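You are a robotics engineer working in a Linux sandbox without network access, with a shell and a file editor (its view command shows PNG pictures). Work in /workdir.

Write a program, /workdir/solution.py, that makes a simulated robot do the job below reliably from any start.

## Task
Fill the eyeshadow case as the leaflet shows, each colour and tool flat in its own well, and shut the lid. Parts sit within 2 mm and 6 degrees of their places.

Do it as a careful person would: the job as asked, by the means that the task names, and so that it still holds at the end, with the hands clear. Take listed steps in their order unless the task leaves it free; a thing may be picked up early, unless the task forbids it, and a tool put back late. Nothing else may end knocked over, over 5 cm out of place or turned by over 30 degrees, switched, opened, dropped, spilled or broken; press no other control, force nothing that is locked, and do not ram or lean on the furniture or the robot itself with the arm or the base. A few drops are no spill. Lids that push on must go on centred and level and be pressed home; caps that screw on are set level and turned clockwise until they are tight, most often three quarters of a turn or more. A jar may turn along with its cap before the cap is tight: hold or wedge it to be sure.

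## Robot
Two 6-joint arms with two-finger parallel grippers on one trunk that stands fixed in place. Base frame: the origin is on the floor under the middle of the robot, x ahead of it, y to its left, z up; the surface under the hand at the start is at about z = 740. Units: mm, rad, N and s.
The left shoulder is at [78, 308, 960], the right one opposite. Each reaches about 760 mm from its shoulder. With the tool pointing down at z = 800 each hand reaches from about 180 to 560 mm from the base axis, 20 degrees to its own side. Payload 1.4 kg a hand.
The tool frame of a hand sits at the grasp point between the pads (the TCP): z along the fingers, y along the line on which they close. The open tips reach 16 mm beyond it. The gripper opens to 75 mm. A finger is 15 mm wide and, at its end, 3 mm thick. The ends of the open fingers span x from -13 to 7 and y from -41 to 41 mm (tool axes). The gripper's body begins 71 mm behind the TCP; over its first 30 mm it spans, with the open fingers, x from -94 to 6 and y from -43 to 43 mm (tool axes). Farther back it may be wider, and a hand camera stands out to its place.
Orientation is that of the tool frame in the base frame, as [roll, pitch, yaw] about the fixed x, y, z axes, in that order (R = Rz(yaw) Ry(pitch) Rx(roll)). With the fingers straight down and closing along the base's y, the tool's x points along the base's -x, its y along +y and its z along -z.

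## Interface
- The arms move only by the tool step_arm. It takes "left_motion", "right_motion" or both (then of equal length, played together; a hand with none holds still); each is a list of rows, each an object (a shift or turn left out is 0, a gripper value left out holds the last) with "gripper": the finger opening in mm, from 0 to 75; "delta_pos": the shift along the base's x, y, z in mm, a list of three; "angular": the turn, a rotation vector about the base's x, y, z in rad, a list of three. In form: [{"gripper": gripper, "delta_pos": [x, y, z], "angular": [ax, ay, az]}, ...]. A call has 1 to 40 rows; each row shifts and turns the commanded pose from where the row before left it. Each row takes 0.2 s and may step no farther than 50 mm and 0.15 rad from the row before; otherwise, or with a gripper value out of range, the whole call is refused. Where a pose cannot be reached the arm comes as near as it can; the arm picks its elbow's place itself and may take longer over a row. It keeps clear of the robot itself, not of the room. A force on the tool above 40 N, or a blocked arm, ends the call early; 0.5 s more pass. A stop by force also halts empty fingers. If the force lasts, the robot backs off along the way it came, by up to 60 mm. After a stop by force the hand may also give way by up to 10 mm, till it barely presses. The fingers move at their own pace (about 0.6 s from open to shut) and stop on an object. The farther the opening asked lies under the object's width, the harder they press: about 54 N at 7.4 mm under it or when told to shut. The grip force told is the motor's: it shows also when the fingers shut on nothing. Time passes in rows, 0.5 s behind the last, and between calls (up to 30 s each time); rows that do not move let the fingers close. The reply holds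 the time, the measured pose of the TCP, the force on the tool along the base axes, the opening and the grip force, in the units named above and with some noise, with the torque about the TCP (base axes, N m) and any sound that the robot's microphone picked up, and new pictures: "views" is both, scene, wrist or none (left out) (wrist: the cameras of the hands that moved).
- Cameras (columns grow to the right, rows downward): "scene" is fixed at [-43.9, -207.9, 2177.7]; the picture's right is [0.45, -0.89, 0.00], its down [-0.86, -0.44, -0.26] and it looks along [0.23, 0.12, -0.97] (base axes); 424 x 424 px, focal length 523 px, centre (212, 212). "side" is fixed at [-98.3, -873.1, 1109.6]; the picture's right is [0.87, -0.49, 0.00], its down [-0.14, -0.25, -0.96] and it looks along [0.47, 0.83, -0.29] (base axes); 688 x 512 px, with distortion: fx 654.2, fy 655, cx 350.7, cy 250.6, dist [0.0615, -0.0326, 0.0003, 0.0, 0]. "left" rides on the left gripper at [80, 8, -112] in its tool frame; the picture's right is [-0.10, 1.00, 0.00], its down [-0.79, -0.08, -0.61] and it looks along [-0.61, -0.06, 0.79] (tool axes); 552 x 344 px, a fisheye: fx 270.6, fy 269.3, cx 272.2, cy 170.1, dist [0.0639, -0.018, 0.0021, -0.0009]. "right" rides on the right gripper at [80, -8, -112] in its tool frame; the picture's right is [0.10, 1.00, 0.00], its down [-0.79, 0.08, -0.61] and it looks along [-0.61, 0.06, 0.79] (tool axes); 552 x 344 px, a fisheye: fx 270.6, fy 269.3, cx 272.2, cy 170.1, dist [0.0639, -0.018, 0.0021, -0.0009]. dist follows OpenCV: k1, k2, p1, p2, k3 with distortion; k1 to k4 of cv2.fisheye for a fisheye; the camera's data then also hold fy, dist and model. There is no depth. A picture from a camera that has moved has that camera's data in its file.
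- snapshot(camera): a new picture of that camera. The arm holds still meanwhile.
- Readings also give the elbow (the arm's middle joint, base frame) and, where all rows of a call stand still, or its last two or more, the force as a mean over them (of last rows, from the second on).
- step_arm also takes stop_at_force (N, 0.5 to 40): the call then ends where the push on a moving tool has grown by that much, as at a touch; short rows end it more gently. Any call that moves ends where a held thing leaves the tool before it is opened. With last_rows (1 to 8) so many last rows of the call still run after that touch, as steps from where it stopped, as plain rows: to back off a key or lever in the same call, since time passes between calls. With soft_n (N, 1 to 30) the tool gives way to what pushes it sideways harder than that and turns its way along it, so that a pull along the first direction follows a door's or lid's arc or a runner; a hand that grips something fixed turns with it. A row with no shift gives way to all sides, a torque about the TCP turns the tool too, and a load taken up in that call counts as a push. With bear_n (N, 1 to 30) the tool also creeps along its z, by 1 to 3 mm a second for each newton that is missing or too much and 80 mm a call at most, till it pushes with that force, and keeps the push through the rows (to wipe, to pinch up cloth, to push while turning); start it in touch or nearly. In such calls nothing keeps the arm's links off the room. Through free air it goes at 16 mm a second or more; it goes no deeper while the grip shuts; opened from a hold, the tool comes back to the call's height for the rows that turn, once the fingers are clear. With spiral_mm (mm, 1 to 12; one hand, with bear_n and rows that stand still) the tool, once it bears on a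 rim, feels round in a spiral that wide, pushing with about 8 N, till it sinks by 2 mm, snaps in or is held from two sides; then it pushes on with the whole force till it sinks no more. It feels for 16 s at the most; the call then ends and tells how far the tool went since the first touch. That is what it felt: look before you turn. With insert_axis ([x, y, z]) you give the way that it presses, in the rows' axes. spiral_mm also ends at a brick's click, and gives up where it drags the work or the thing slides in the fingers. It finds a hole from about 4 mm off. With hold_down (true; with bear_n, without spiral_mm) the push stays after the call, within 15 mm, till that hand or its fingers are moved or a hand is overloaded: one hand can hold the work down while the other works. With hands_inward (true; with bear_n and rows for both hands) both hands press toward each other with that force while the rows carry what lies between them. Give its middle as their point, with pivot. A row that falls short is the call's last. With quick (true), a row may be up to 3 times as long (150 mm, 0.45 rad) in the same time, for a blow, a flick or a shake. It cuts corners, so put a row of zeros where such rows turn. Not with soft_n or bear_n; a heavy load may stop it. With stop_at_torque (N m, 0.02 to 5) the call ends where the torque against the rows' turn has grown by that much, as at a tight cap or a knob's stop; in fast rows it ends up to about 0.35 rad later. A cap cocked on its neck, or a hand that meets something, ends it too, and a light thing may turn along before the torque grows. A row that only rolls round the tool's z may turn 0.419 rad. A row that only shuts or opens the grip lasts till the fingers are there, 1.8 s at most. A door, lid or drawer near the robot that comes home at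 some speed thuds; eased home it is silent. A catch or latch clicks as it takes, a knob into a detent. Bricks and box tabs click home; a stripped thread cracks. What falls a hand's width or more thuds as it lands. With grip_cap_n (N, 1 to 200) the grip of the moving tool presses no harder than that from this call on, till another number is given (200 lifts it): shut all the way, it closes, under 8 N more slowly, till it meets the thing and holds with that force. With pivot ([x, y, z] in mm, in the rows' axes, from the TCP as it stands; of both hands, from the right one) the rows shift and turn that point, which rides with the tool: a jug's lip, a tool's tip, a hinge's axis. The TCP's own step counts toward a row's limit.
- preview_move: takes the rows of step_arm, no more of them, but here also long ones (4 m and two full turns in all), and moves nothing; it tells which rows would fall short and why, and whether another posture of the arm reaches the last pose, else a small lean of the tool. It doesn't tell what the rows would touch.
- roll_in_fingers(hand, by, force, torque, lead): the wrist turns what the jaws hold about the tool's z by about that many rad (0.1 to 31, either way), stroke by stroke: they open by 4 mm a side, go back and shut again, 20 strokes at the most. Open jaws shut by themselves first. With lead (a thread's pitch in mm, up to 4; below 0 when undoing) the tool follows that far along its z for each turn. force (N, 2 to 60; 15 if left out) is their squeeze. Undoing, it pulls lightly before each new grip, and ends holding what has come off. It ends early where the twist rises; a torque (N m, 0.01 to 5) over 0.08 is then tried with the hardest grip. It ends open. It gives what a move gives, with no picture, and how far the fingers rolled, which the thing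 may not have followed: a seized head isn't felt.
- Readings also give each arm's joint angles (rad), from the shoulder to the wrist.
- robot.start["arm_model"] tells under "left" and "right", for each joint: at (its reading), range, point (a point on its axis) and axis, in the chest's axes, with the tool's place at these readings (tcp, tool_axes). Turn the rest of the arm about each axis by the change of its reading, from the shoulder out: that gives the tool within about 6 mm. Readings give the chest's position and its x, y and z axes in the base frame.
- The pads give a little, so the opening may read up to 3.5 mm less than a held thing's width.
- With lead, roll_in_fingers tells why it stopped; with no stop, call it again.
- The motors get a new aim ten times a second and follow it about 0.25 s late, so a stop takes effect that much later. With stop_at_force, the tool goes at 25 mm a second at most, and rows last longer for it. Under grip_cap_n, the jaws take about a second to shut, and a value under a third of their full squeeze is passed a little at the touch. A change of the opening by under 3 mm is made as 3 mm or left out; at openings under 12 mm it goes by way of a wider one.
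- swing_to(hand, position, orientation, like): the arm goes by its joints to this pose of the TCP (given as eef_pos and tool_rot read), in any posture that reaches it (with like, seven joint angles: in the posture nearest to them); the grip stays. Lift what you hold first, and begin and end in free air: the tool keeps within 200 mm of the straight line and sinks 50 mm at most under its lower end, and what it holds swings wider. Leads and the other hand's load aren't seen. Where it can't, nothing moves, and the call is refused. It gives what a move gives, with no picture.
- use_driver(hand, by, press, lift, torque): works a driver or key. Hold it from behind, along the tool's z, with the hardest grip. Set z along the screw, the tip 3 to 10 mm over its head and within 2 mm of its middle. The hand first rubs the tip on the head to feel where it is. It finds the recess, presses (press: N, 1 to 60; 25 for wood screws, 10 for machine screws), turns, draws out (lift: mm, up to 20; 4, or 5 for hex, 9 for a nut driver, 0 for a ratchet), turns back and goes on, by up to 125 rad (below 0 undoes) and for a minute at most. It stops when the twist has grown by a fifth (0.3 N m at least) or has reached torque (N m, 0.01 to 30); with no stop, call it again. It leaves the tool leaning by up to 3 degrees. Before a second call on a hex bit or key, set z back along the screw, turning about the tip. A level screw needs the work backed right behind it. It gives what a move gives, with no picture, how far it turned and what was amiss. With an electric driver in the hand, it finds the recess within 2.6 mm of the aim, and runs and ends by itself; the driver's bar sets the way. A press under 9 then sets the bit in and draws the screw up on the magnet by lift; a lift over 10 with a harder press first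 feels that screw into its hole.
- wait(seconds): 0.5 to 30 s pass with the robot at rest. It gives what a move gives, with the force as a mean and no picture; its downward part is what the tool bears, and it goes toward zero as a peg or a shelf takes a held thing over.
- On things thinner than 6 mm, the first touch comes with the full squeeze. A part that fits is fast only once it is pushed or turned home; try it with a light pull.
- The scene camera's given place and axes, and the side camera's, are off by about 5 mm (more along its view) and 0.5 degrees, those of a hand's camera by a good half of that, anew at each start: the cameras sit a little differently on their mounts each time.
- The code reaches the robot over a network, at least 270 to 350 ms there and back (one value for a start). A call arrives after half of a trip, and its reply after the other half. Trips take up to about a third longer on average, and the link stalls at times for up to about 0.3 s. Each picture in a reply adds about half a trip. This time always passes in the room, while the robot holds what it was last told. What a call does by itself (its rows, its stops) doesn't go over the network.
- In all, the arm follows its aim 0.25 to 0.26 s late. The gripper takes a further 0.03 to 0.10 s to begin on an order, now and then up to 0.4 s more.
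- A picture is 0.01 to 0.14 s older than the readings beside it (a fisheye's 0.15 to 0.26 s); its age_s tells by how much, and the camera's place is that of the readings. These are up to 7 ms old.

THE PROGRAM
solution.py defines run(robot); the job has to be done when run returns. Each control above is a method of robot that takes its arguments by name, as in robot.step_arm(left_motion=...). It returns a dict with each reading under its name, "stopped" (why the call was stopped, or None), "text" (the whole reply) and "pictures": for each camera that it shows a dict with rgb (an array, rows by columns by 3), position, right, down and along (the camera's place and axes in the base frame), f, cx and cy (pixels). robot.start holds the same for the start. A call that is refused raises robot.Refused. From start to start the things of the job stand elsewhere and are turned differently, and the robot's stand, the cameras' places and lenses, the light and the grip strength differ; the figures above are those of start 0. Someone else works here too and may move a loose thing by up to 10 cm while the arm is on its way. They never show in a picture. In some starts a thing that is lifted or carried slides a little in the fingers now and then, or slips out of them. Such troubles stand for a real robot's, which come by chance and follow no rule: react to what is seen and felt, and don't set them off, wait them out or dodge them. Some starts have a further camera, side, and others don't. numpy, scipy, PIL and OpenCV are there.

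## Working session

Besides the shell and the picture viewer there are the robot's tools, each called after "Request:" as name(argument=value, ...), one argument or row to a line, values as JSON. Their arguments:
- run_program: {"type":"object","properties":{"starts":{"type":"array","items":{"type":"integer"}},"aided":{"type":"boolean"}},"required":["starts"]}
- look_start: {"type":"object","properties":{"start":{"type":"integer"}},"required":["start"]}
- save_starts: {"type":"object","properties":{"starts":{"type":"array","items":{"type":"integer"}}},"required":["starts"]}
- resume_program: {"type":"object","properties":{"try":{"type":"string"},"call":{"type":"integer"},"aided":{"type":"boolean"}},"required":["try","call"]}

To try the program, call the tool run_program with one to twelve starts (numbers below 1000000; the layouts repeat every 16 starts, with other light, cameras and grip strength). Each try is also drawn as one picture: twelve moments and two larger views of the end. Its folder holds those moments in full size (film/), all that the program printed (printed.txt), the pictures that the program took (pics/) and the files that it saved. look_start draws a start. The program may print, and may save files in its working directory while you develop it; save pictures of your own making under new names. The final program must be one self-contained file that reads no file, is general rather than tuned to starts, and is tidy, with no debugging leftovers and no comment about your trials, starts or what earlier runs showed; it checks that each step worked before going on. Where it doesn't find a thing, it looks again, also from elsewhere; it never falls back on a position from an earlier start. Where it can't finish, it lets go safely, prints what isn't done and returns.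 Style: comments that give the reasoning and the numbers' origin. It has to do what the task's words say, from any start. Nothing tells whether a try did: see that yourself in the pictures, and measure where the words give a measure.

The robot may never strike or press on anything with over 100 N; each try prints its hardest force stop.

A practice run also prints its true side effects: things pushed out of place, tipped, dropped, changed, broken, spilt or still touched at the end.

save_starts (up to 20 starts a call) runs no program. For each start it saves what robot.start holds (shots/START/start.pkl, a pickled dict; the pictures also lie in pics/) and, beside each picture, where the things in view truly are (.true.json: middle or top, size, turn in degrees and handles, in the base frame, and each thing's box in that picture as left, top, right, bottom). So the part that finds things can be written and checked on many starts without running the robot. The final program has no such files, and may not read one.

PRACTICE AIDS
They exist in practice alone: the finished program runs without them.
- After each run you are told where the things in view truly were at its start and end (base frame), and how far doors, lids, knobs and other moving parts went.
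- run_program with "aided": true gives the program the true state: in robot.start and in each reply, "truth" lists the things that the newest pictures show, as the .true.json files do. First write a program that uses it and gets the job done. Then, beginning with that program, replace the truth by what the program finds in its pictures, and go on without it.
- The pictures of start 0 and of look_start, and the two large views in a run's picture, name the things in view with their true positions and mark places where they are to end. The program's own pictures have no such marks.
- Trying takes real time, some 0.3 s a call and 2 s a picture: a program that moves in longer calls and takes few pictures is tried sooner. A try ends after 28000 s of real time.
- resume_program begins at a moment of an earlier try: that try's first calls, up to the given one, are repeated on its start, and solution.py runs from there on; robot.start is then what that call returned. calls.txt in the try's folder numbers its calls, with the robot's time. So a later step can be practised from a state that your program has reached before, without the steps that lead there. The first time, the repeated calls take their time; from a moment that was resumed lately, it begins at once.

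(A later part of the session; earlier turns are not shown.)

```bash
cd /workdir; cat dev/p6_move.py dev/p7_plan.py
```

```text
# ---------------------------------------------------------------- moving

class Stuck(Exception):
    """A step cannot be done from where things are."""


class Mover:
    """The two arms, moved one at a time while the other waits at its side of the table."""

    def __init__(self, robot):
        self.robot = robot
        self.arms = [Arm(name, robot.start) for name in HANDS]
        self.room, self.busy, self.reply, self.clicked = None, None, robot.start, False

    def note_reply(self, reply):
        self.reply = reply
        self.clicked |= "click" in reply["text"]
        for arm in self.arms:
            arm.read(reply)

    def send(self, arm, aims=(), still=0, opening=None, learn=0.25, **options):
        """Run the arm through these aims, then `still` rows with a new opening if given. False if it ended early."""
        before = arm.q
        pairs = arm.rows(aims, arm.opening) if len(aims) else []
        arm.opening = arm.opening if opening is None else float(np.clip(opening, 0, 75))
        pairs += [({"gripper": arm.opening}, pairs[-1][1] if pairs else arm.command)] * still
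        arm.steps += len(pairs)
        for k in range(0, len(pairs), 40):
            self.note_reply(self.robot.step_arm(**{arm.name + "_motion": [row for row, _ in pairs[k:k + 40]]}, **options))
            # After a stop, or a row that fell short, the robot counts the next shift from about where the tool is.
            if self.reply["stopped"] or "out of reach" in self.reply["text"]:
                LOG('STOPPED', self.reply["stopped"], arm.name, arm.pose()[0], arm.pose()[1][:, 2], np.degrees(arm.q).round()) #DEV
                arm.command, arm.adrift = arm.chain.forward(arm.motors), True
                return False
            arm.command = pairs[k:k + 40][-1][1]
        # A joint that has just moved trails its aim by its friction.
        lag = arm.aim - arm.motors
        for k, way in enumerate((-1, 1)):
            fresh = (way * (arm.q - before) > 0.004) & (not arm.adrift) & (way * lag > 0.1 * arm.FRICTION) & (way * lag < 2.2 * arm.FRICTION)
            arm.lag[k] += learn * fresh * (lag - arm.lag[k])
        return True

    def anchor(self, arm):
        """In free air: give the command as a whole pose, so that the robot and the program agree on it again."""
        p, R = arm.command
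        try:
            self.note_reply(self.robot.swing_to(hand=arm.name, position=p.tolist(), like=self.reply[arm.name + "_joint angles"],
                                                orientation=Rotation.from_matrix(R).as_euler("xyz").tolist()))
            arm.adrift, arm.steps = bool(self.reply["stopped"]), 0
        except self.robot.Refused as why:
            LOG('anchor refused', why) #DEV
            pass

    def look(self, arm):
        """The view of a hand's camera. A picture is older than its readings, so the arm has to have stood still."""
        for _ in range(4):
            before = arm.pose()[0]
            self.send(arm, still=1, learn=0, views="wrist")
            if arm.name in self.reply["pictures"] and np.linalg.norm(arm.pose()[0] - before) < 1.0:
                break
            LOG('not still', arm.pose()[0] - before) #DEV
        pictures = self.reply["pictures"] or self.robot.snapshot(camera=arm.name)["pictures"]
        return arm.view(pictures[arm.name])

    def grip(self, arm, opening):
        """Move the fingers alone. Their jolt shakes the joints toward the aim, so the aim is first set where they are."""
        self.send(arm, [arm.motors] * 2, still=2, opening=opening, learn=0)

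    def glide(self, arm, p, R, speed=12):
        """One short move, with allowance for friction."""
        goal = arm.nearest(p, R)
        return self.send(arm, arm.paced([goal + arm.lead(goal - arm.q, 0.8)], speed), still=1)

    def settle(self, arm, p, R, beyond=0.0):
        """Come down on a pose from 7 mm over it, and go on for `beyond` mm.

        A joint that starts from rest jumps by a millimetre or two, but one that has run for a while trails its
        aim steadily. So each joint backs off and comes in from a known side, those not needed for sinking first.
        Gives by how much the tool misses the pose, or None if the robot did not go through with the move.
        """
        goal = arm.nearest(p, R)
        down = arm.nearest(p - UP, R) - goal
        sinking = np.abs(down) > 0.0008
        way = np.where(sinking, np.sign(down), [1, 1, -1, 1, 1, 1])
        start = goal - way * np.maximum(7 * np.abs(down), 0.006 + 2 * arm.PLAY)
        ahead, behind = arm.lead(way), arm.lead(-way)
        first = start + np.where((arm.q - start) * way < -0.002, ahead, behind)
        count = max(2, int(np.linalg.norm(arm.pose()[0] - p) / 6))
        aims = [*np.linspace(arm.aim, first, count + 1)[1:], first]
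        aims += [start + (goal - start) * np.where(sinking, k / 4, min(k / 2.5, 1)) + ahead for k in (0.3, 1, 2, 3, 4)]
        aims += [goal + ahead + down * sinking * depth for depth in np.linspace(0, beyond, int(np.ceil(beyond / 1.8)) + 1)[1:]]
        if not self.send(arm, aims, still=1, learn=0):
            arm.refused.append(goal)
            return None
        lag = arm.aim - arm.motors
        clean = (way * lag > 0) & (way * lag < 2.5 * arm.FRICTION) & (beyond == 0)
        for k, sense in enumerate((-1, 1)):
            arm.lag[k] += 0.5 * (clean & (way == sense)) * (lag - arm.lag[k])
        LOG('  settle', (arm.pose()[0] - p) @ turn([0, 0, arm.bearing(p)]), (goal - arm.q) * 1e3, (lag * 1e3).round(), sinking * way) #DEV
        return arm.pose()[0] - p

    def drag(self, arm, point, shift, press, pull):
        """Slide a point that touches the case by a few mm, and end with these forces (N) downward and onward.

        The wrist's two soft joints make the shift, and the shoulder bears down. The other joints only take their
        share of the load, and so stay where their friction holds them.
        """
        levers, move = arm.levers(point), np.zeros(6)
        move[3:5] = np.linalg.solve(levers[3:5, :2].T, shift[:2])
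        move[1] = -(move @ levers)[2] / levers[1, 2]
        lead = arm.lead(np.r_[0, -levers[1, 2], 0, move[3:5] / 4, 0])
        pressing = arm.motors + lead * [1, 1, 1, 0, 0, 1] + levers @ (-press * UP) / arm.STIFFNESS
        goal = arm.motors + move + lead + levers @ (pull * unit(shift) - press * UP) / arm.STIFFNESS
        return self.send(arm, np.linspace(pressing, goal, 8), still=2, learn=0)

    def track(self, arm, poses, speed):
        """Follow a path closely, with allowance for friction all along it."""
        way = np.array([arm.nearest(*pose) for pose in poses])
        return self.send(arm, arm.paced(list(way + arm.lead(np.gradient(way, axis=0))), speed), still=1, learn=0)

    def route(self, arm, p, R):
        """Joint poses that lead to a pose, as low as is clear: what slips out on the way should not fall far."""
        (here, axes), goal, width = arm.pose(), arm.nearest(p, R), max(arm.width, arm.opening)
        points = np.concatenate([finger_points(width), body_points(width)])
        best = (-np.inf, None)
        for height in (-99, 33, 39, 48, 62, 90, 130, 170):
            for front in (False, True):
                ends = [(at + UP * max(0, height - at[2]), a) for at, a in ((here, axes), (p, R))]
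                poses = ends[:1] + [(np.r_[min(at[0], 20), at[1:]], a) for at, a in ends if front and at[0] > 20] + ends[1:]
                corners = [arm.q] + [arm.nearest(*pose) for pose in poses] + [goal]
                way = [arm.pose(q) for a, b in zip(corners[1:-2], corners[2:-1]) for q in np.linspace(a, b, 14)]
                X = np.array([at + points @ a.T for at, a in way])
                gap = np.minimum(self.room.gap(X), X[..., 2] - ground(X, 5)).min(1)
                # The arm strays some 10 mm from a fast path; a held pan hangs 5 mm below the tips.
                spare = gap.min() - min(16, max(gap[0], 6) - 1, max(gap[-1], 6) - 1) if height < 0 else gap.min() - 16
                if spare >= 0 and (height > 0 or gap.min() > 14 or np.linalg.norm(p - here) < 25):
                    return corners[1:]
                if gap.min() > best[0] + 2 and height > 0:
                    best = (gap.min(), corners[1:])
        LOG('tight route', best[0]) #DEV
        return best[1]

    def travel(self, arm, p, R, opening=None):
        if self.busy not in (None, arm):
            self.park(self.busy)
        self.busy = arm
        if opening is not None:
            arm.opening = float(opening)
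        corners = self.route(arm, p, R)
        last = next((c for c in corners[-2::-1] if np.abs(c - corners[-1]).max() > 0.01), arm.q)
        # Coming down, the soft arm is late anyway; the allowance for friction is kept small.
        corners[-1] = corners[-1] + arm.lead(corners[-1] - last, 0.6)
        arrived = self.send(arm, arm.paced(corners, 42), still=1)
        if arrived and (arm.adrift or arm.steps > 150 and arm.opening > arm.width - 2):
            self.anchor(arm)
        elif not arrived and not self.reply["stopped"]:
            arm.refused.append(corners[-1])
        return arrived

    def park(self, arm):
        q = arm.chain.inverse(arm.chain.base * [1, 1, 0] + [170, 190 * arm.side, 930], tool_axes(0.84 * arm.side))[0]
        self.send(arm, arm.paced(self.route(arm, *arm.pose(q)) if self.room else [q], 45))
        self.busy = None

    def look_at(self, arm, target, distance=175, facing=(), avoid=(), opening=None):
        """A picture of a place. The camera should see the sides `facing`, and `avoid` looking as from these places."""
        place, _ = arm.mount()
        width = arm.opening if opening is None else opening
        options = []
        for yaw in arm.bearing(target) + rad([0, -30, 30, -60, 60, -90, 90, -110, 110]):
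            for pitch in rad([0, 15, 30, 42, -18, -36]):
                R = tool_axes(yaw, pitch)
                # The picture is free of the fingers up to 29 degrees from the tool's axis, and wide to the sides.
                for aside in (0, -0.5, 0.5):
                    sight = R @ unit([-0.33, aside, 1])
                    for far in (1, 1.25, 1.6, 2.1):
                        p = target - sight * distance * far - R @ place
                        cost = 3 * (far - 1) + abs(aside) + 0.2 * abs(wrap(yaw - arm.bearing(target)))
                        cost += sum(12 * max(0, 0.75 + sight @ n) for n in facing)
                        cost += sum(14 * max(0, 0.5 - np.linalg.norm(sight - unit(target - eye))) for eye in avoid)
                        options += [(cost, p, R)] * int(22 < p[2] < 260)
        best = (np.inf,)
        for cost, p, R in sorted(options, key=lambda option: option[0]):
            if cost > best[0]:
                break
            cost += 0.5 * arm.effort(p, R)
            if cost < best[0]:
                best = min(best, (cost + 2 * self.room.crowding(p - 10 * UP, R, width), p, R), key=lambda option: option[0])
        if best[0] == np.inf:
            raise Stuck("there is no clear place to look from")
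        self.travel(arm, *best[1:], opening)
        return self.look(arm)


# ---------------------------------------------------------------- choosing grips and places

STEEP = 0.45  # a pan's face is measured only if the cosine of the view on it is over this


def axes_from(y, z):
    return np.c_[np.cross(y, z), y, z]


class Grip:
    """A tool pose (p, R) that takes a thing at the pose `found`, and the thing's width and pose in the fingers."""

    def __init__(self, arm, shape, found, p, R, width, cost, kind):
        self.arm, self.shape, self.found, self.p, self.R = arm, shape, found, p, R
        self.width, self.cost, self.kind = width, cost, kind
        self.hold(*found, p, R)

    def hold(self, at, axes, p, R):
        self.at, self.axes = (at - p) @ R, R.T @ axes

    def tool(self, at, axes):
        """The tool's pose when the thing has this one."""
        R = axes @ self.axes.T
        return at - R @ self.at, R

    def in_sight(self, margin=0.0):
        """Whether the hand's camera can measure the thing in the fingers."""
        return self.shape.tool or unit(self.arm.mount()[0] - self.at) @ self.axes[:, 2] > STEEP + margin

    def thing(self):
        """The thing's pose now."""
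        p, R = self.arm.pose()
        return p + R @ self.at, R @ self.axes


def grounded(fit):
    """Whether a thing lies about level on firm ground, so that the fingertips can feel for its height."""
    return fit.tilt < 0.26 and fit.floor <= 0


def bite(fit, at, normal, R, width):
    """Where the tool, turned so, gets the most of a thing's side between its pads: the place, and a cost."""
    middle = at - normal * HEIGHT / 2
    down = unit(-UP + R[2, 1] * R[:, 1])
    points = np.concatenate([finger_points(width), finger_points(width + fit.shape.slack)]) @ R.T
    starts = middle - R @ [1, 0, TIP] + np.arange(-7, 7.1)[:, None] * np.cross(down, R[:, 1])
    X = starts[:, None] + points
    if grounded(fit):
        gap, limit = 0.5, ((X - at) @ normal + HEIGHT - fit.shape.bare).min(1) / -(down @ normal)
    else:
        gap, limit = 2, 2 if fit.flat else 4
    deepest = np.minimum((X[..., 2] - ground(X, 2) - gap).min(1) / -down[2], limit)
    places = starts + deepest[:, None] * down
    x, _, z = np.moveaxis((middle + np.arange(-4, 4.1)[:, None] * normal - places[:, None]) @ R, -1, 0)
    # How far points up the thing's side lie within the pad, whose rear edge slants by 48 degrees.
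    depth = np.minimum.reduce([TIP - z, 6.2 - x, 0.74 * (x + 4.3) + 0.67 * (TIP - z)])
    held = np.clip(0.4 + depth / 3, 0, 1).sum(1) - 0.01 * np.abs(x[:, 4] - 1)
    if fit.shape.tool and fit.floor != WELL_Z:
        held -= 2 * np.maximum(2.3 - depth[:, 4], 0)
    best = held.argmax()
    # The arm may be off by 5 mm and more, enough to put a finger on an edge of the board or the case.
    X = places[best] + points
    edgy = sum(((X[:, 2] - ground(X, grow) < -1) & (ground(X, grow) > ground(X, 2))).any() for grow in (4, 6, 8, 10)) * grounded(fit)
    return places[best], np.inf if held[best] < 1.8 else 0.4 * max(0, 7 - 1.5 * grounded(fit) - held[best]) ** 2 + edgy


def grips(room, arm, fit):
    """All ways for an arm to take a thing by two opposite sides."""
    shape = fit.shape
    if shape.tool:
        # A round handle can be taken with any lean about its axis.
        frames = [fit.R @ turn([lean, 0, 0]) for lean in rad([0, 9, -9, 17, -17, 24, -24, 30, -30, 36, -36])]
        sides = [(axes, way * axes[:, 1], HEIGHT, way) for axes in frames for way in (-1, 1)]
        pitches = [0, 12, 24, 35, -12, -24]
    else:
        spin = arm.bearing(fit.p) - np.arctan2(fit.R[1, 0], fit.R[0, 0]) if shape.round and fit.flat else 0.0
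        count = 24 if shape.round else 4
        sides = [(fit.R, fit.R @ heading(spin + 2 * np.pi * k / count), 2 * shape.half[k % 2], 0 if shape.round else k)
                 for k in range(count)]
        pitches = [0, 7, 14, 21, 27, 33, 38, 43, 47, 50, -10, -20, -30, -38] if fit.tilt < 0.26 else np.arange(-135, 136, 15)
    for axes, y, width, kind in sides:
        at = fit.p + (axes[:, 2] - fit.R[:, 2]) * HEIGHT / 2
        for pitch in pitches:
            R = axes_from(y, turn(-y * rad(pitch)) @ -axes[:, 2])
            if R[2, 2] > -0.5 or abs(y[2]) > 0.6 or arm.effort(at - R[:, 2] * TIP - 8 * heading(arm.bearing(at)), R) == np.inf:
                continue
            p, cost = bite(fit, at, axes[:, 2], R, width)
            cost += arm.effort(p, R)
            if cost < np.inf:
                cost += room.crowding(p, R, width + shape.slack, fit.p, low=True)
            if cost < np.inf:
                yield Grip(arm, shape, (at, axes), p, R, width, cost, (kind, pitch))


def lowest(shape, at, axes, z):
    """The place `at`, raised or lowered till the thing's lowest point is at height z."""
    return at + UP * (z - shape.hull(at, axes)[:, 2].min())


class Entry:
    """A way into a well, which leaves a thing only 0.9 mm of play: less than the arm's scatter.

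    So the thing comes down tilted by `slope` and some mm short, where its low edge cannot miss the well, and is
    then drawn `ahead` till that edge meets the wall. Let go there, it drops in. All is relative to the case.
    """

    def __init__(self, grip, name, level, slope, walls):
        self.axes, self.walls, self.ahead = turn(np.cross(UP, slope)) @ level, np.array(walls), unit(sum(walls))
        self.at = lowest(grip.shape, WELL[name] + HEIGHT * self.axes[:, 2], self.axes, 0.0)
        self.suit(grip)
        # The pads' rubber does not slide on the case, so the fingertips should stay clear of it.
        self.cost = 0.6 * max(0, 5.2 - self.headroom) ** 2 + 4 * np.linalg.norm(slope) if self.headroom > 2 else np.inf

    def suit(self, grip):
        """The edge dips till the fingertips meet the case, or the thing's underside the rim."""
        p, R = grip.tool(self.at, self.axes)
        self.headroom = (p + finger_points(grip.width) @ R.T)[:, 2].min()
        self.dip = min(self.headroom, 3.5)

    def pose(self, short=0.0):
        return case.pose(self.at - short * self.ahead - self.dip * UP, self.axes)


SHORT = 4.2


def entries(room, grip, name):
    """Ways to bring a held thing into its well, best first."""
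    shape, arm, seat, found = grip.shape, grip.arm, case.seat(name)[0], []
    closing = grip.axes[1]
    if shape.round:
        spins = arm.bearing(seat) - np.arctan2(case.R[1, 0], case.R[0, 0]) + rad([0, -20, 20, -45, 45, -70, 70, -90, 90])
        ways = [(turn(UP * (spin + np.pi / 2 - np.arctan2(closing[1], closing[0]))), [rad(a) * heading(spin) * way for a in (13, 16, 19)],
                 [heading(spin) * way]) for spin in spins for way in (-1, 1)]
    elif shape.tool:
        ways = [(SEATED, [-rad(a) * SEATED[:, 0] for a in (7, 9, 11, 13, 15)], [-SEATED[:, 0]])]
    else:
        # A corner goes first. The drop from finger to finger is the smaller one, as it lowers a fingertip.
        drops = [np.where(np.abs(closing[:2]) > 0.7, 3.0, drop) / (2 * shape.half) for drop in (4.5, 6.0, 7.5)]
        ways = [(level, [level[:, :2] @ (drop * (a, b)) for drop in drops], [a * level[:, 0], b * level[:, 1]])
                for level in (SEATED, SEATED.T) for a in (-1, 1) for b in (-1, 1)]
    for level, slopes, walls in ways:
        entry = min((Entry(grip, name, level, slope, walls) for slope in slopes), key=lambda e: e.cost)
        entry.cost += arm.effort(*grip.tool(*entry.pose())) if entry.cost < np.inf else 0
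        found.append(entry)
    best = np.inf
    for entry in sorted(found, key=lambda e: e.cost):
        entry.cost += np.inf if entry.cost >= best else max(
            room.crowding(*grip.tool(*entry.pose(short)), grip.width + slack, seat, low=True) for short, slack in ((SHORT, 0), (0, 10)))
        best = min(best, entry.cost)
    return sorted((e for e in found if e.cost < np.inf), key=lambda e: e.cost)


def resting_places(room, arms, goal, fit):
    """Free spots on the board for a thing, and their cost by how well one arm reaches both them and the goal."""
    x, y = np.meshgrid(np.arange(-82, 171, 21.0), np.arange(-315, 316, 21.0))
    X = np.stack([x.ravel(), y.ravel(), np.full(x.size, BOARD_Z + HEIGHT)], 1)
    size = fit.shape.half[0] if fit.shape.round else np.linalg.norm(fit.shape.half)
    gap = np.minimum.reduce([room.gap(X, fit.p), case.distance(X), 10 - outside(X, *BOARD)]) - size
    far = np.min([np.maximum(np.linalg.norm((X - a.base())[:, :2], axis=1), np.linalg.norm((goal - a.base())[:2])) for a in arms], 0)
    cost = (np.maximum(far - 470, 0) / 70) ** 2 + np.linalg.norm(X - fit.p, axis=1) / 300 + 3 * np.maximum(0, 1 - gap / 35) ** 2
    return X[gap > 12], cost[gap > 12]


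def landings(fit):
    """The tilts of a thing's seen side at which it may be let go, each with a cost.

    Up to 45 degrees it falls flat. A pan that lies face down cannot be turned that far in one go, since the hand
    only swings through some 90 degrees over the board; it is first stood on its rim, where it has 18 degrees' grace.
    """
    flat = [(tilt, (tilt / 20) ** 2) for tilt in ([0] if fit.flat and fit.name != "metal" else [0, 15, -15, 30, -30, 45, -45])]
    if fit.name != "metal":
        return flat
    upright = [(way * tilt, 5 + ((tilt - 90) / 7) ** 2) for way in (-1, 1) for tilt in (80, 85, 90)]
    return [(180 + tilt, cost) for tilt, cost in flat] + (upright if fit.tilt < 1.3 else [])


def lay_downs(room, grip, spots, tilts):
    """Ways to set a held thing down on the board with one of these tilts, best first: (cost, its place, its axes)."""
    arm, shape, found = grip.arm, grip.shape, []
    places, costs = spots
    reach = np.linalg.norm((places - arm.base())[:, :2], axis=1)
    normal = grip.axes[:, 2]
    for tilt, extra in tilts:
        # The thing's normal lies in the plane of the pads; the tool's pitch sets its tilt.
        pitch = wrap(np.arctan2(-normal[0], -normal[2]) + rad(tilt))
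        if not rad(-48) < pitch < rad(54):
            continue
        middle = 380 + 160 * np.sin(pitch)
        for k in np.argsort(costs + (np.maximum(np.abs(reach - middle) - 100, 0) / 50) ** 2)[:4]:
            for yaw in arm.bearing(places[k]) + rad([0, -45, 45, -90, 90]):
                axes = tool_axes(yaw, pitch) @ grip.axes
                at = lowest(shape, places[k], axes, BOARD_Z)
                p, R = grip.tool(at, axes)
                drop = max(0, BOARD_Z + 0.5 - (p + finger_points(grip.width) @ R.T)[:, 2].min())
                cost = costs[k] + 0.5 * arm.effort(p, R) + 0.3 * drop + extra
                if cost < min(f[0] for f in found + [(np.inf,)]):
                    found.append((cost + room.crowding(p + drop * UP, R, grip.width + 12, at, low=True), at + drop * UP, axes))
    return sorted((f for f in found if f[0] < np.inf), key=lambda f: f[0])


def shoves(room, arm, fit):
    """Ways to push a flat thing that lies too far off for a grip: (cost, the tool's places at both ends, its axes).

    A push is worth what it gains toward the arm, or what it lets a second push, straight inward, gain. So a thing
    behind the board's edge is first sent round its corner.
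    """
    size, lengths = np.linalg.norm(fit.shape.corners, axis=1).max(), np.arange(0, 81, 5.0)

    def free(start, way):
        X = start + lengths[1:, None] * way
        # What it nearly touches already may stay that near; fingers need room beside it in the end.
        clear = (ground(X, size - 1) <= fit.floor) & (ground(X) >= fit.floor) & (X[:, 0] > min(start[0] - 1, BOARD[0, 0]))
        clear &= room.gap(X, fit.p) > min(size + 6, room.gap(start[None], fit.p)[0] - 1)
        return lengths[:np.argmin(np.r_[clear, False]) + 1]

    def remoteness(p):
        walled = (ground(p, size + 8) > fit.floor) + (room.gap(p[None], fit.p)[0] < size + 15)
        return max(np.linalg.norm((p - arm.base())[:2]), 630) + 10 * walled

    def prospects(p):
        inward = -heading(arm.bearing(p))
        return np.array([remoteness(p), min(remoteness(p + more * inward) for more in free(p, inward))])

    bearing, now = arm.bearing(fit.p), prospects(fit.p)
    for way in map(heading, bearing + np.arange(3, 14) * np.pi / 8):
        gain, length = min(((min(prospects(fit.p + length * way) - now + [0, 15]) + 0.1 * length, length)
                            for length in free(fit.p, way)[2:]), default=(0, 0))
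        for pitch in rad([20, 30, 38, 44, 48, 52, 55, 58]) if gain < -8 else ():
            # A flat face of the shut fingers, their front or a back, stands square to the push.
            z = tool_axes(bearing, pitch)[:, 2]
            face = unit(way - UP * (way @ z) / z[2])
            for y in (face, -face, np.cross(z, face)):
                R = axes_from(y, z)
                tips = (finger_points(0) @ R.T)[finger_points(0)[:, 2] == TIP]
                p = fit.p - way * (size + 7 + 6 * max(0, -face[2]) + (tips @ way).max())
                p = p - np.cross(UP, way) * (tips @ np.cross(UP, way)).mean() + UP * (fit.floor - tips[:, 2].min() - p[2])
                end = p + (length + 7) * way
                cost = gain / 8 + arm.effort(p, R) + 0.3 * arm.effort(end, R)
                if cost < np.inf and all(tip_height(at, R, 0) > -0.5 for at in (p, end)):
                    cost += max(room.crowding(at, R, 0, fit.p, low=True) for at in np.linspace(p, end, 4))
                    yield cost, p, end, R


def tip_height(p, R, width):
    """How far the fingers are from the ground under them."""
    X = p + finger_points(width) @ R.T
    return (X[:, 2] - ground(X)).min()


STRADDLE = 60.0  # the opening round the lid's side, which is 8 mm deep with its skirt


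def straddle(arm, angle, radius, ahead):
    """A tool pose with a finger on either face of the lid, coming in over the lid's side edge.

    The fingers point inward, `ahead`, and the more down the lower the lid is, so that the hand stays off the board.
    They roll only three quarters as far as the lid turns, which keeps the wrist within its range.
    """
    share = angle / LID_OPEN
    z = unit([ahead + 0.2 * share, -arm.side, 0.55 * share - 0.95])
    rolled = np.pi / 2 + 0.75 * (angle - np.pi / 2)
    across_lid = arm.side * np.array([np.sin(rolled), 0, np.cos(rolled)])
    R = axes_from(unit(np.cross(np.cross(z, across_lid), z)), z)
    # Both tips are 18 mm or more inside the edge, and the lid's plane runs midway between the fingers' ends.
    inset = 18 + abs(R[1, 1]) * STRADDLE / 2
    p = HINGE + radius * np.array([-np.cos(angle), 0, np.sin(angle)]) + [0, arm.side * (CASE[1] - inset / 2), 0]
    return case.pose(p + z * (inset / 2 / abs(z[1]) - TIP), R)
```

```bash
cd /workdir; cat dev/p8_find.py; cat dev/e_body.py
```

```text
# ---------------------------------------------------------------- seeing where things are

class Finder(Mover):
    """The arms as carriers of their cameras, and a memory of what these have seen."""

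    def __init__(self, robot):
        super().__init__(robot)
        self.seen = []  # for each loose thing its possible poses, best first

    def set_up(self):
        for arm in self.arms:
            self.park(arm)
        for _ in range(3):
            p, yaw, leaflet, score = find_station(self.robot.snapshot(camera="scene")["pictures"]["scene"])
            if score > 0.45:
                break
        else:
            raise Stuck("the case is not in the scene camera's picture")
        LOG('station', p, yaw, leaflet, score) #DEV
        for arm in self.arms:
            arm.origin, arm.yaw = p, yaw
        case.p, case.R = np.zeros(3), np.eye(3)
        self.room = Room(leaflet, [arm.base() for arm in self.arms])
        for arm in self.arms:
            self.calibrate(arm)

    def calibrate(self, arm):
        """Learn the arm's and the camera's errors: from the fingers over the light board, then from the case."""
        def from_above(x, y, z, yaw, opening, pitch=0):
            p = np.array([x, y * arm.side, z], float)
            poses = [(p, tool_axes(arm.bearing(p) + yaw * arm.side, rad(a))) for a in range(pitch, 50, 4)]
            self.travel(arm, *min(poses, key=lambda pose: arm.effort(*pose)), opening)
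            return self.look(arm)

        fingers = [from_above(-30, 250, 110, 0.3, 75)]
        self.grip(arm, 30)
        fingers.append(self.look(arm))
        arm.find_fingers(fingers[0])
        # The first picture has to show an end of the case, or it could be anywhere along its sides.
        for first in ((-40, 150, 150, 0, 75), (-20, 190, 190, -0.6, 75), (-70, 90, 190, 0.6, 75)):
            arm.errors[:12], cases = 0, []
            for stop in (first, (-10, 60, 75, 0.8, 45), (0, 40, 70, -0.5, 45), (-10, 110, 65, 1.3, 45),
                         (10, 100, 100, -1.0, 45), (30, 10, 60, 0.2, 45, 24), (20, 130, 50, 0.4, 45)):
                cases.append(from_above(*stop))
                arm.find_case(cases[-1], 64 if len(cases) == 1 else 24)
                arm.calibrate(cases, fingers, (14, 8, 5))
            support = arm.calibrate(cases, fingers, (3, 3))
            LOG('calibrated', arm.name, support, arm.errors) #DEV
            if support > 0.75:
                break
        else:
            raise Stuck(f"the {arm.name} camera does not agree with its arm")
        arm.learnt, arm.lens = arm.errors.copy(), cases[-1]
        for view in fingers[:1] + cases[::2]:
            arm.place(view)
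            view.board = board_colour(view) if board_colour(view) is not None else view.board
            self.note(view)
        for x, y in ((235, 250), (-70, 280), (-90, 90)):
            self.note(self.look_at(arm, np.array([x, y * arm.side, BOARD_Z]), 270))

    def note(self, view, near=None, radius=0.0):
        """Enter the things in a picture, or those round a place; better sights replace earlier ones of the same spot."""
        # The leaflet's drawings and the robot's own parts can look like pans.
        found = [fits for fits in find_pans(view, near, radius) + find_tools(view)
                 if self.room.fixed(view.on_level(view.pixel(fits[0].p), TABLE_Z + 20)) > -8
                 and all(np.linalg.norm(fits[0].p - case.seat(name)[0]) > 8 for name in self.room.filled)]
        for fits in found:
            self.weigh(fits)
            same = [old for old in self.seen if np.linalg.norm(old[0].p - fits[0].p) < 14]
            if all(fits[0].doubt < old[0].doubt + 1.5 * (near is not None) for old in same):
                self.seen = [old for old in self.seen if all(old is not s for s in same)] + [fits]
        self.forget()
        LOG('note', [(f[0].name, *f[0].p.round().astype(int).tolist(), round(np.degrees(f[0].tilt)), str(round(f[0].doubt, 1))) for f in found if f[0].doubt < 5]) #DEV
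        return found

    def weigh(self, fits):
        """Once the true white or grey is in its well, what looks like it can only be a pan's bare back."""
        for fit in fits:
            fit.doubt += 3 * (self.room.fixed(fit.p) < -3)
            if fit.name in NEUTRAL and fit.name in self.room.filled:
                fit.name = "metal"

    def forget(self, place=None):
        """Drop what was seen at a place, and renew the list of what the hands must keep off."""
        if place is not None:
            self.seen = [fits for fits in self.seen if np.linalg.norm((fits[0].p - place)[:2]) > 14]
        best = {fit.name: fit for fit in sorted((fits[0] for fits in self.seen), key=lambda f: -f.doubt) if fit.name not in self.room.filled}
        self.room.loose = [f[0] for f in self.seen if f[0].doubt < (5 if f[0] is best.get(f[0].name) else 3)]

    def nearer_arm(self, p):
        return min(self.arms, key=lambda arm: np.linalg.norm((p - arm.base())[:2]) - 60 * (arm is self.busy))

    def inspect(self, fits):
        """Look at a thing from near, and from a second side if one picture leaves its pose open. None if it is gone."""
        arm, first = self.nearer_arm(fits[0].p), copy.copy(fits[0].sights[-1])
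        arm.errors = arm.learnt.copy()
        # The first sight may be from afar and from the other arm, yet it helps to tell which way a pan leans.
        sights, eyes, first.sway, chances = [first], [first.view.p], 4.0, 1 + (fits[0].doubt < 4)
        for _ in range(4):
            place, rivals = fits[0].p, [f for f in fits if f.cost < fits[0].cost + 12]
            self.forget(place)
            self.room.loose.append(fits[0])
            view = self.look_at(arm, place, facing=[f.R[:, 2] for f in rivals[:2]], avoid=eyes, opening=max(arm.opening, 45))
            eyes.append(view.p)
            new = [f for f in self.note(view, place, 110) if np.linalg.norm(f[0].p - place) < 16]
            chances = np.inf if new else chances - 1
            if not chances:
                return None
            if not new:
                continue
            new = min(new, key=lambda f: f[0].doubt + (f[0].name != fits[0].name))
            shape = new[0].shape
            if new[0].flat and fits[0].flat and new[0].name == fits[0].name != "metal" and new[0].floor == fits[0].floor:
                return new[0]
            if shape is not fits[0].shape:
                sights, fits = [], []
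            sights.append(new[0].sights[-1])
            joint = [rest(shape, sights, f.p, f.R) for f in new + fits * (not shape.tool)]
            fits = distinct(f for f in joint if f and f.support > 0.7 and named(f).name != "well")
            self.weigh(fits)
            if not fits:
                fits, sights = new, sights[-1:]
            elif sum(s is not first for s in sights) > 1:
                break
        self.forget(fits[0].p)
        self.seen.append(fits[:1])
        self.forget()
        return fits[0]

    def search(self, last):
        """Pictures that between them show each spot in reach from above and, for a pan on its rim, from six sides.

        Each is the one that shows the most of what is yet unseen; spots near a thing's `last` place count most.
        """
        def grid(xs, ys, z):
            return np.array([[x, y, z] for x in xs for y in ys], float)

        X = grid(range(-150, 341, 35), range(-490, 491, 35), BOARD_Z)
        X = X[(self.room.fixed(X + 12 * UP) > 0) & (np.min([np.linalg.norm(X - a.base(), axis=1) for a in self.arms], 0) < 760)]
        sides = np.array([UP, *map(heading, np.arange(6) * np.pi / 3)])
        unseen = (0.05 + np.exp(-np.square(X - last).sum(1) / 130 ** 2))[:, None] * [8, 1, 1, 1, 1, 1, 1]
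        stops = []
        for arm in self.arms:
            arm.errors = arm.learnt.copy()
            for p in grid(range(-150, 271, 105), range(-525, 526, 105), 70):
                for R in (tool_axes(arm.bearing(p) + rad(a), rad(b)) for a in (0, -55, 55, -100, 100) for b in (-25, 0, 20, 40)):
                    if arm.effort(p, R) < 5 and self.room.crowding(p - 10 * UP, R, 45) == 0:
                        eye, axes = arm.camera(arm.joints(p, R)[0])
                        clear = arm.lens.shows(arm.lens.pixel(X, eye, axes), 25) & (np.linalg.norm(eye - X, axis=1) < 310)
                        stops.append((arm, p, R, clear[:, None] & (unit(eye - X) @ sides.T > 0.48)))
        for _ in range(40):
            worth = [unseen[shown].sum() / (1 + np.linalg.norm(p - arm.pose()[0]) / 900 + 0.5 * (arm is not self.busy))
                     for arm, p, _, shown in stops]
            arm, p, R, shown = stops.pop(int(np.argmax(worth)))
            arm.errors = arm.learnt.copy()
            if self.travel(arm, p, R, 45):
                unseen[shown] *= 0.2
                yield self.look(arm)

    def find(self, name, last):
        """A thing's pose from near; or that of a pan of its shape which shows only its metal back.

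        The longer the search, the more doubtful the sights that are followed up. Bare metal can look like white or
        grey, so white is taken late, and so is metal while one of the two is wanted.
        """
        def doubt(fit):
            extra = {name: 1.5 * (name == "white"), "metal": 2 + 2 * (name in NEUTRAL)}
            return fit.doubt + extra.get(fit.name, np.inf) if fit.shape is SHAPE[name] else np.inf

        views, limit, inspected = self.search(last), 4.5, []
        for _ in range(70):
            fits = min(self.seen, key=lambda fits: doubt(fits[0]), default=None)
            if fits and doubt(fits[0]) < limit:
                if fits[0] in inspected:
                    return fits[0]
                try:
                    fit = self.inspect(fits)
                except Stuck:
                    fit = None
                inspected.append(fit)
                if fit is None or fit.doubt > 5.5:
                    self.forget((fit or fits[0]).p)
                if fit is None and doubt(fits[0]) < 3.5:
                    views = self.search(fits[0].p)
                continue
            view = next(views, None)
            if view is None:
                break
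            self.note(view)
            limit = min(limit + 0.2, 8)
        raise Stuck(f"the {name} is not to be seen")

    def trim(self, arm, view, but=None):
        return arm.trim(view, [name for name in WELL if name not in self.room.filled and name != but])

    def find_case(self, arm):
        """Look for the case from higher up, as far round its last place as it may have been moved."""
        for distance in (260, 330):
            view = self.look_at(arm, case.p, distance)
            edge = placed(case_outline(case.local(view.p))[::3], np.zeros(3), case.R)
            case.p, yaw, _ = match(view, [(cv2.GaussianBlur(view.grey, (0, 0), 2), edge)], around(case.p[0], 120, 5),
                                   around(case.p[1], 120, 5), around(0, 0.6, 0.04), 6)
            case.R = turn(yaw * UP) @ case.R
            LOG('case found at', case.p, yaw) #DEV
            if self.trim(arm, view):
                return
        raise Stuck("the case is not to be seen")

    def sits(self, arm, view, name):
        """Whether a thing lies in its well, by this picture and, if that leaves it open, by more from other sides.

        In the well it has 1 mm of play. With an edge on the rim it would be 3.8 mm higher at that side.
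        """
        shape, sights, eyes = SHAPE[name], [], []
        while True:
            fit = seated(self.trim(arm, view, name), name)
            if fit:
                sights += fit.sights
                amiss = misplaced(Fit(shape, sights, WELL[name], SEATED, AT_WELL, WELL_Z, 0.4, steady=True), name)
                LOG('sits?', name, len(sights), amiss, fit.p - WELL[name], np.degrees(fit.R[:2, 2]), fit.grow, fit.support) #DEV
                # One picture cannot tell a raised end of a tool from one that lies aside.
                if len(sights) > shape.tool and amiss < 1.5 + 0.2 * len(sights):
                    self.forget(case.seat(name)[0])
                    self.room.filled.append(name)
                    return True
                if len(sights) > shape.tool and amiss > 5 - len(sights):
                    return False
            else: #DEV
                LOG('sits?', name, 'no outline') #DEV
            eyes.append(view.p)
            if len(eyes) == 2 + bool(sights):
                return False
            view = self.look_at(arm, case.seat(name)[0], 150, facing=[unit([-0.6, 0, 1])] * shape.tool, avoid=eyes, opening=max(arm.opening, 45))


AT_WELL = np.array([3, 3, 3, 12, 12, 4])


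def seated(view, name):
    """A thing at its well, in a view that is relative to the case; None if it does not show there."""
    fit = view and follow(view, SHAPE[name], WELL[name], SEATED, (7, 4, 2.5), AT_WELL, floor=WELL_Z, dark=True)
    return fit if fit and fit.sights[0].shown > 0.6 and may_be(fit, name) else None


def misplaced(fit, name):
    """By how many mm a thing at its well is higher at one side, or off the middle.

    A pan that is not home shows it by its tilt, a tool, whose thin tip can overhang the rim, by its place; so the
    other measure is given some grace.
    """
    rise, off = np.ptp(fit.shape.corners @ fit.R[2]), np.linalg.norm((fit.p - WELL[name])[:2])
    return max(rise - 0.9, off) if fit.shape.tool else max(rise, off - 0.7)
CAP=9000
def experiment(robot):
    j=Job(robot)
    for a in j.arms: j.park(a)
    seed=int(abs(robot.start['left_eef_pos'][0])*10); rng=np.random.default_rng(seed); out=[]
    arm=j.arms[seed%2]; s=arm.side
    q0=arm.chain.inverse(np.array([380,120*s,900.]),tool_axes(-.5*s))[0]; j.send(arm,arm.paced([q0],45),still=1); j.anchor(arm)
    n=0
    while n<220:
        p=np.array([rng.uniform(20,300),rng.uniform(-300,420)*s,rng.uniform(755,960)])
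        b=np.arctan2(*(p-arm.chain.base)[1::-1]); R=tool_axes(b+rng.uniform(-1.9,1.9),rng.uniform(-.7,.8))
        q,spare=arm.chain.inverse(p,R)
        if spare<3 or np.minimum(q-arm.chain.range[:,0],arm.chain.range[:,1]-q).min()<.08: continue
        p1=p+[rng.uniform(40,160),0,rng.uniform(0,60)]; q1,spare=arm.chain.inverse(p1,R)
        if spare<3 or np.minimum(q1-arm.chain.range[:,0],arm.chain.range[:,1]-q1).min()<.08: continue
        Q=np.r_[np.linspace(arm.aim,q1,13)[1:],np.linspace(q1,q,15)[1:]]; at,axes=arm.command; rows=[]
        for k in Q:
            pp,RR=arm.chain.forward(k); rows.append({'delta_pos':(pp-at).round(2).tolist(),'angular':turn_of(RR@axes.T).round(4).tolist(),'gripper':45}); at,axes=pp,RR
        try: r=robot._r.preview_move(**{arm.name+'_motion':rows}); out.append((Q,r['text'])); n+=1
        except robot.Refused as e: LOG('refused',e); n+=1
    _pk.dump((arm.name,out),open('body.pkl','wb'))
```

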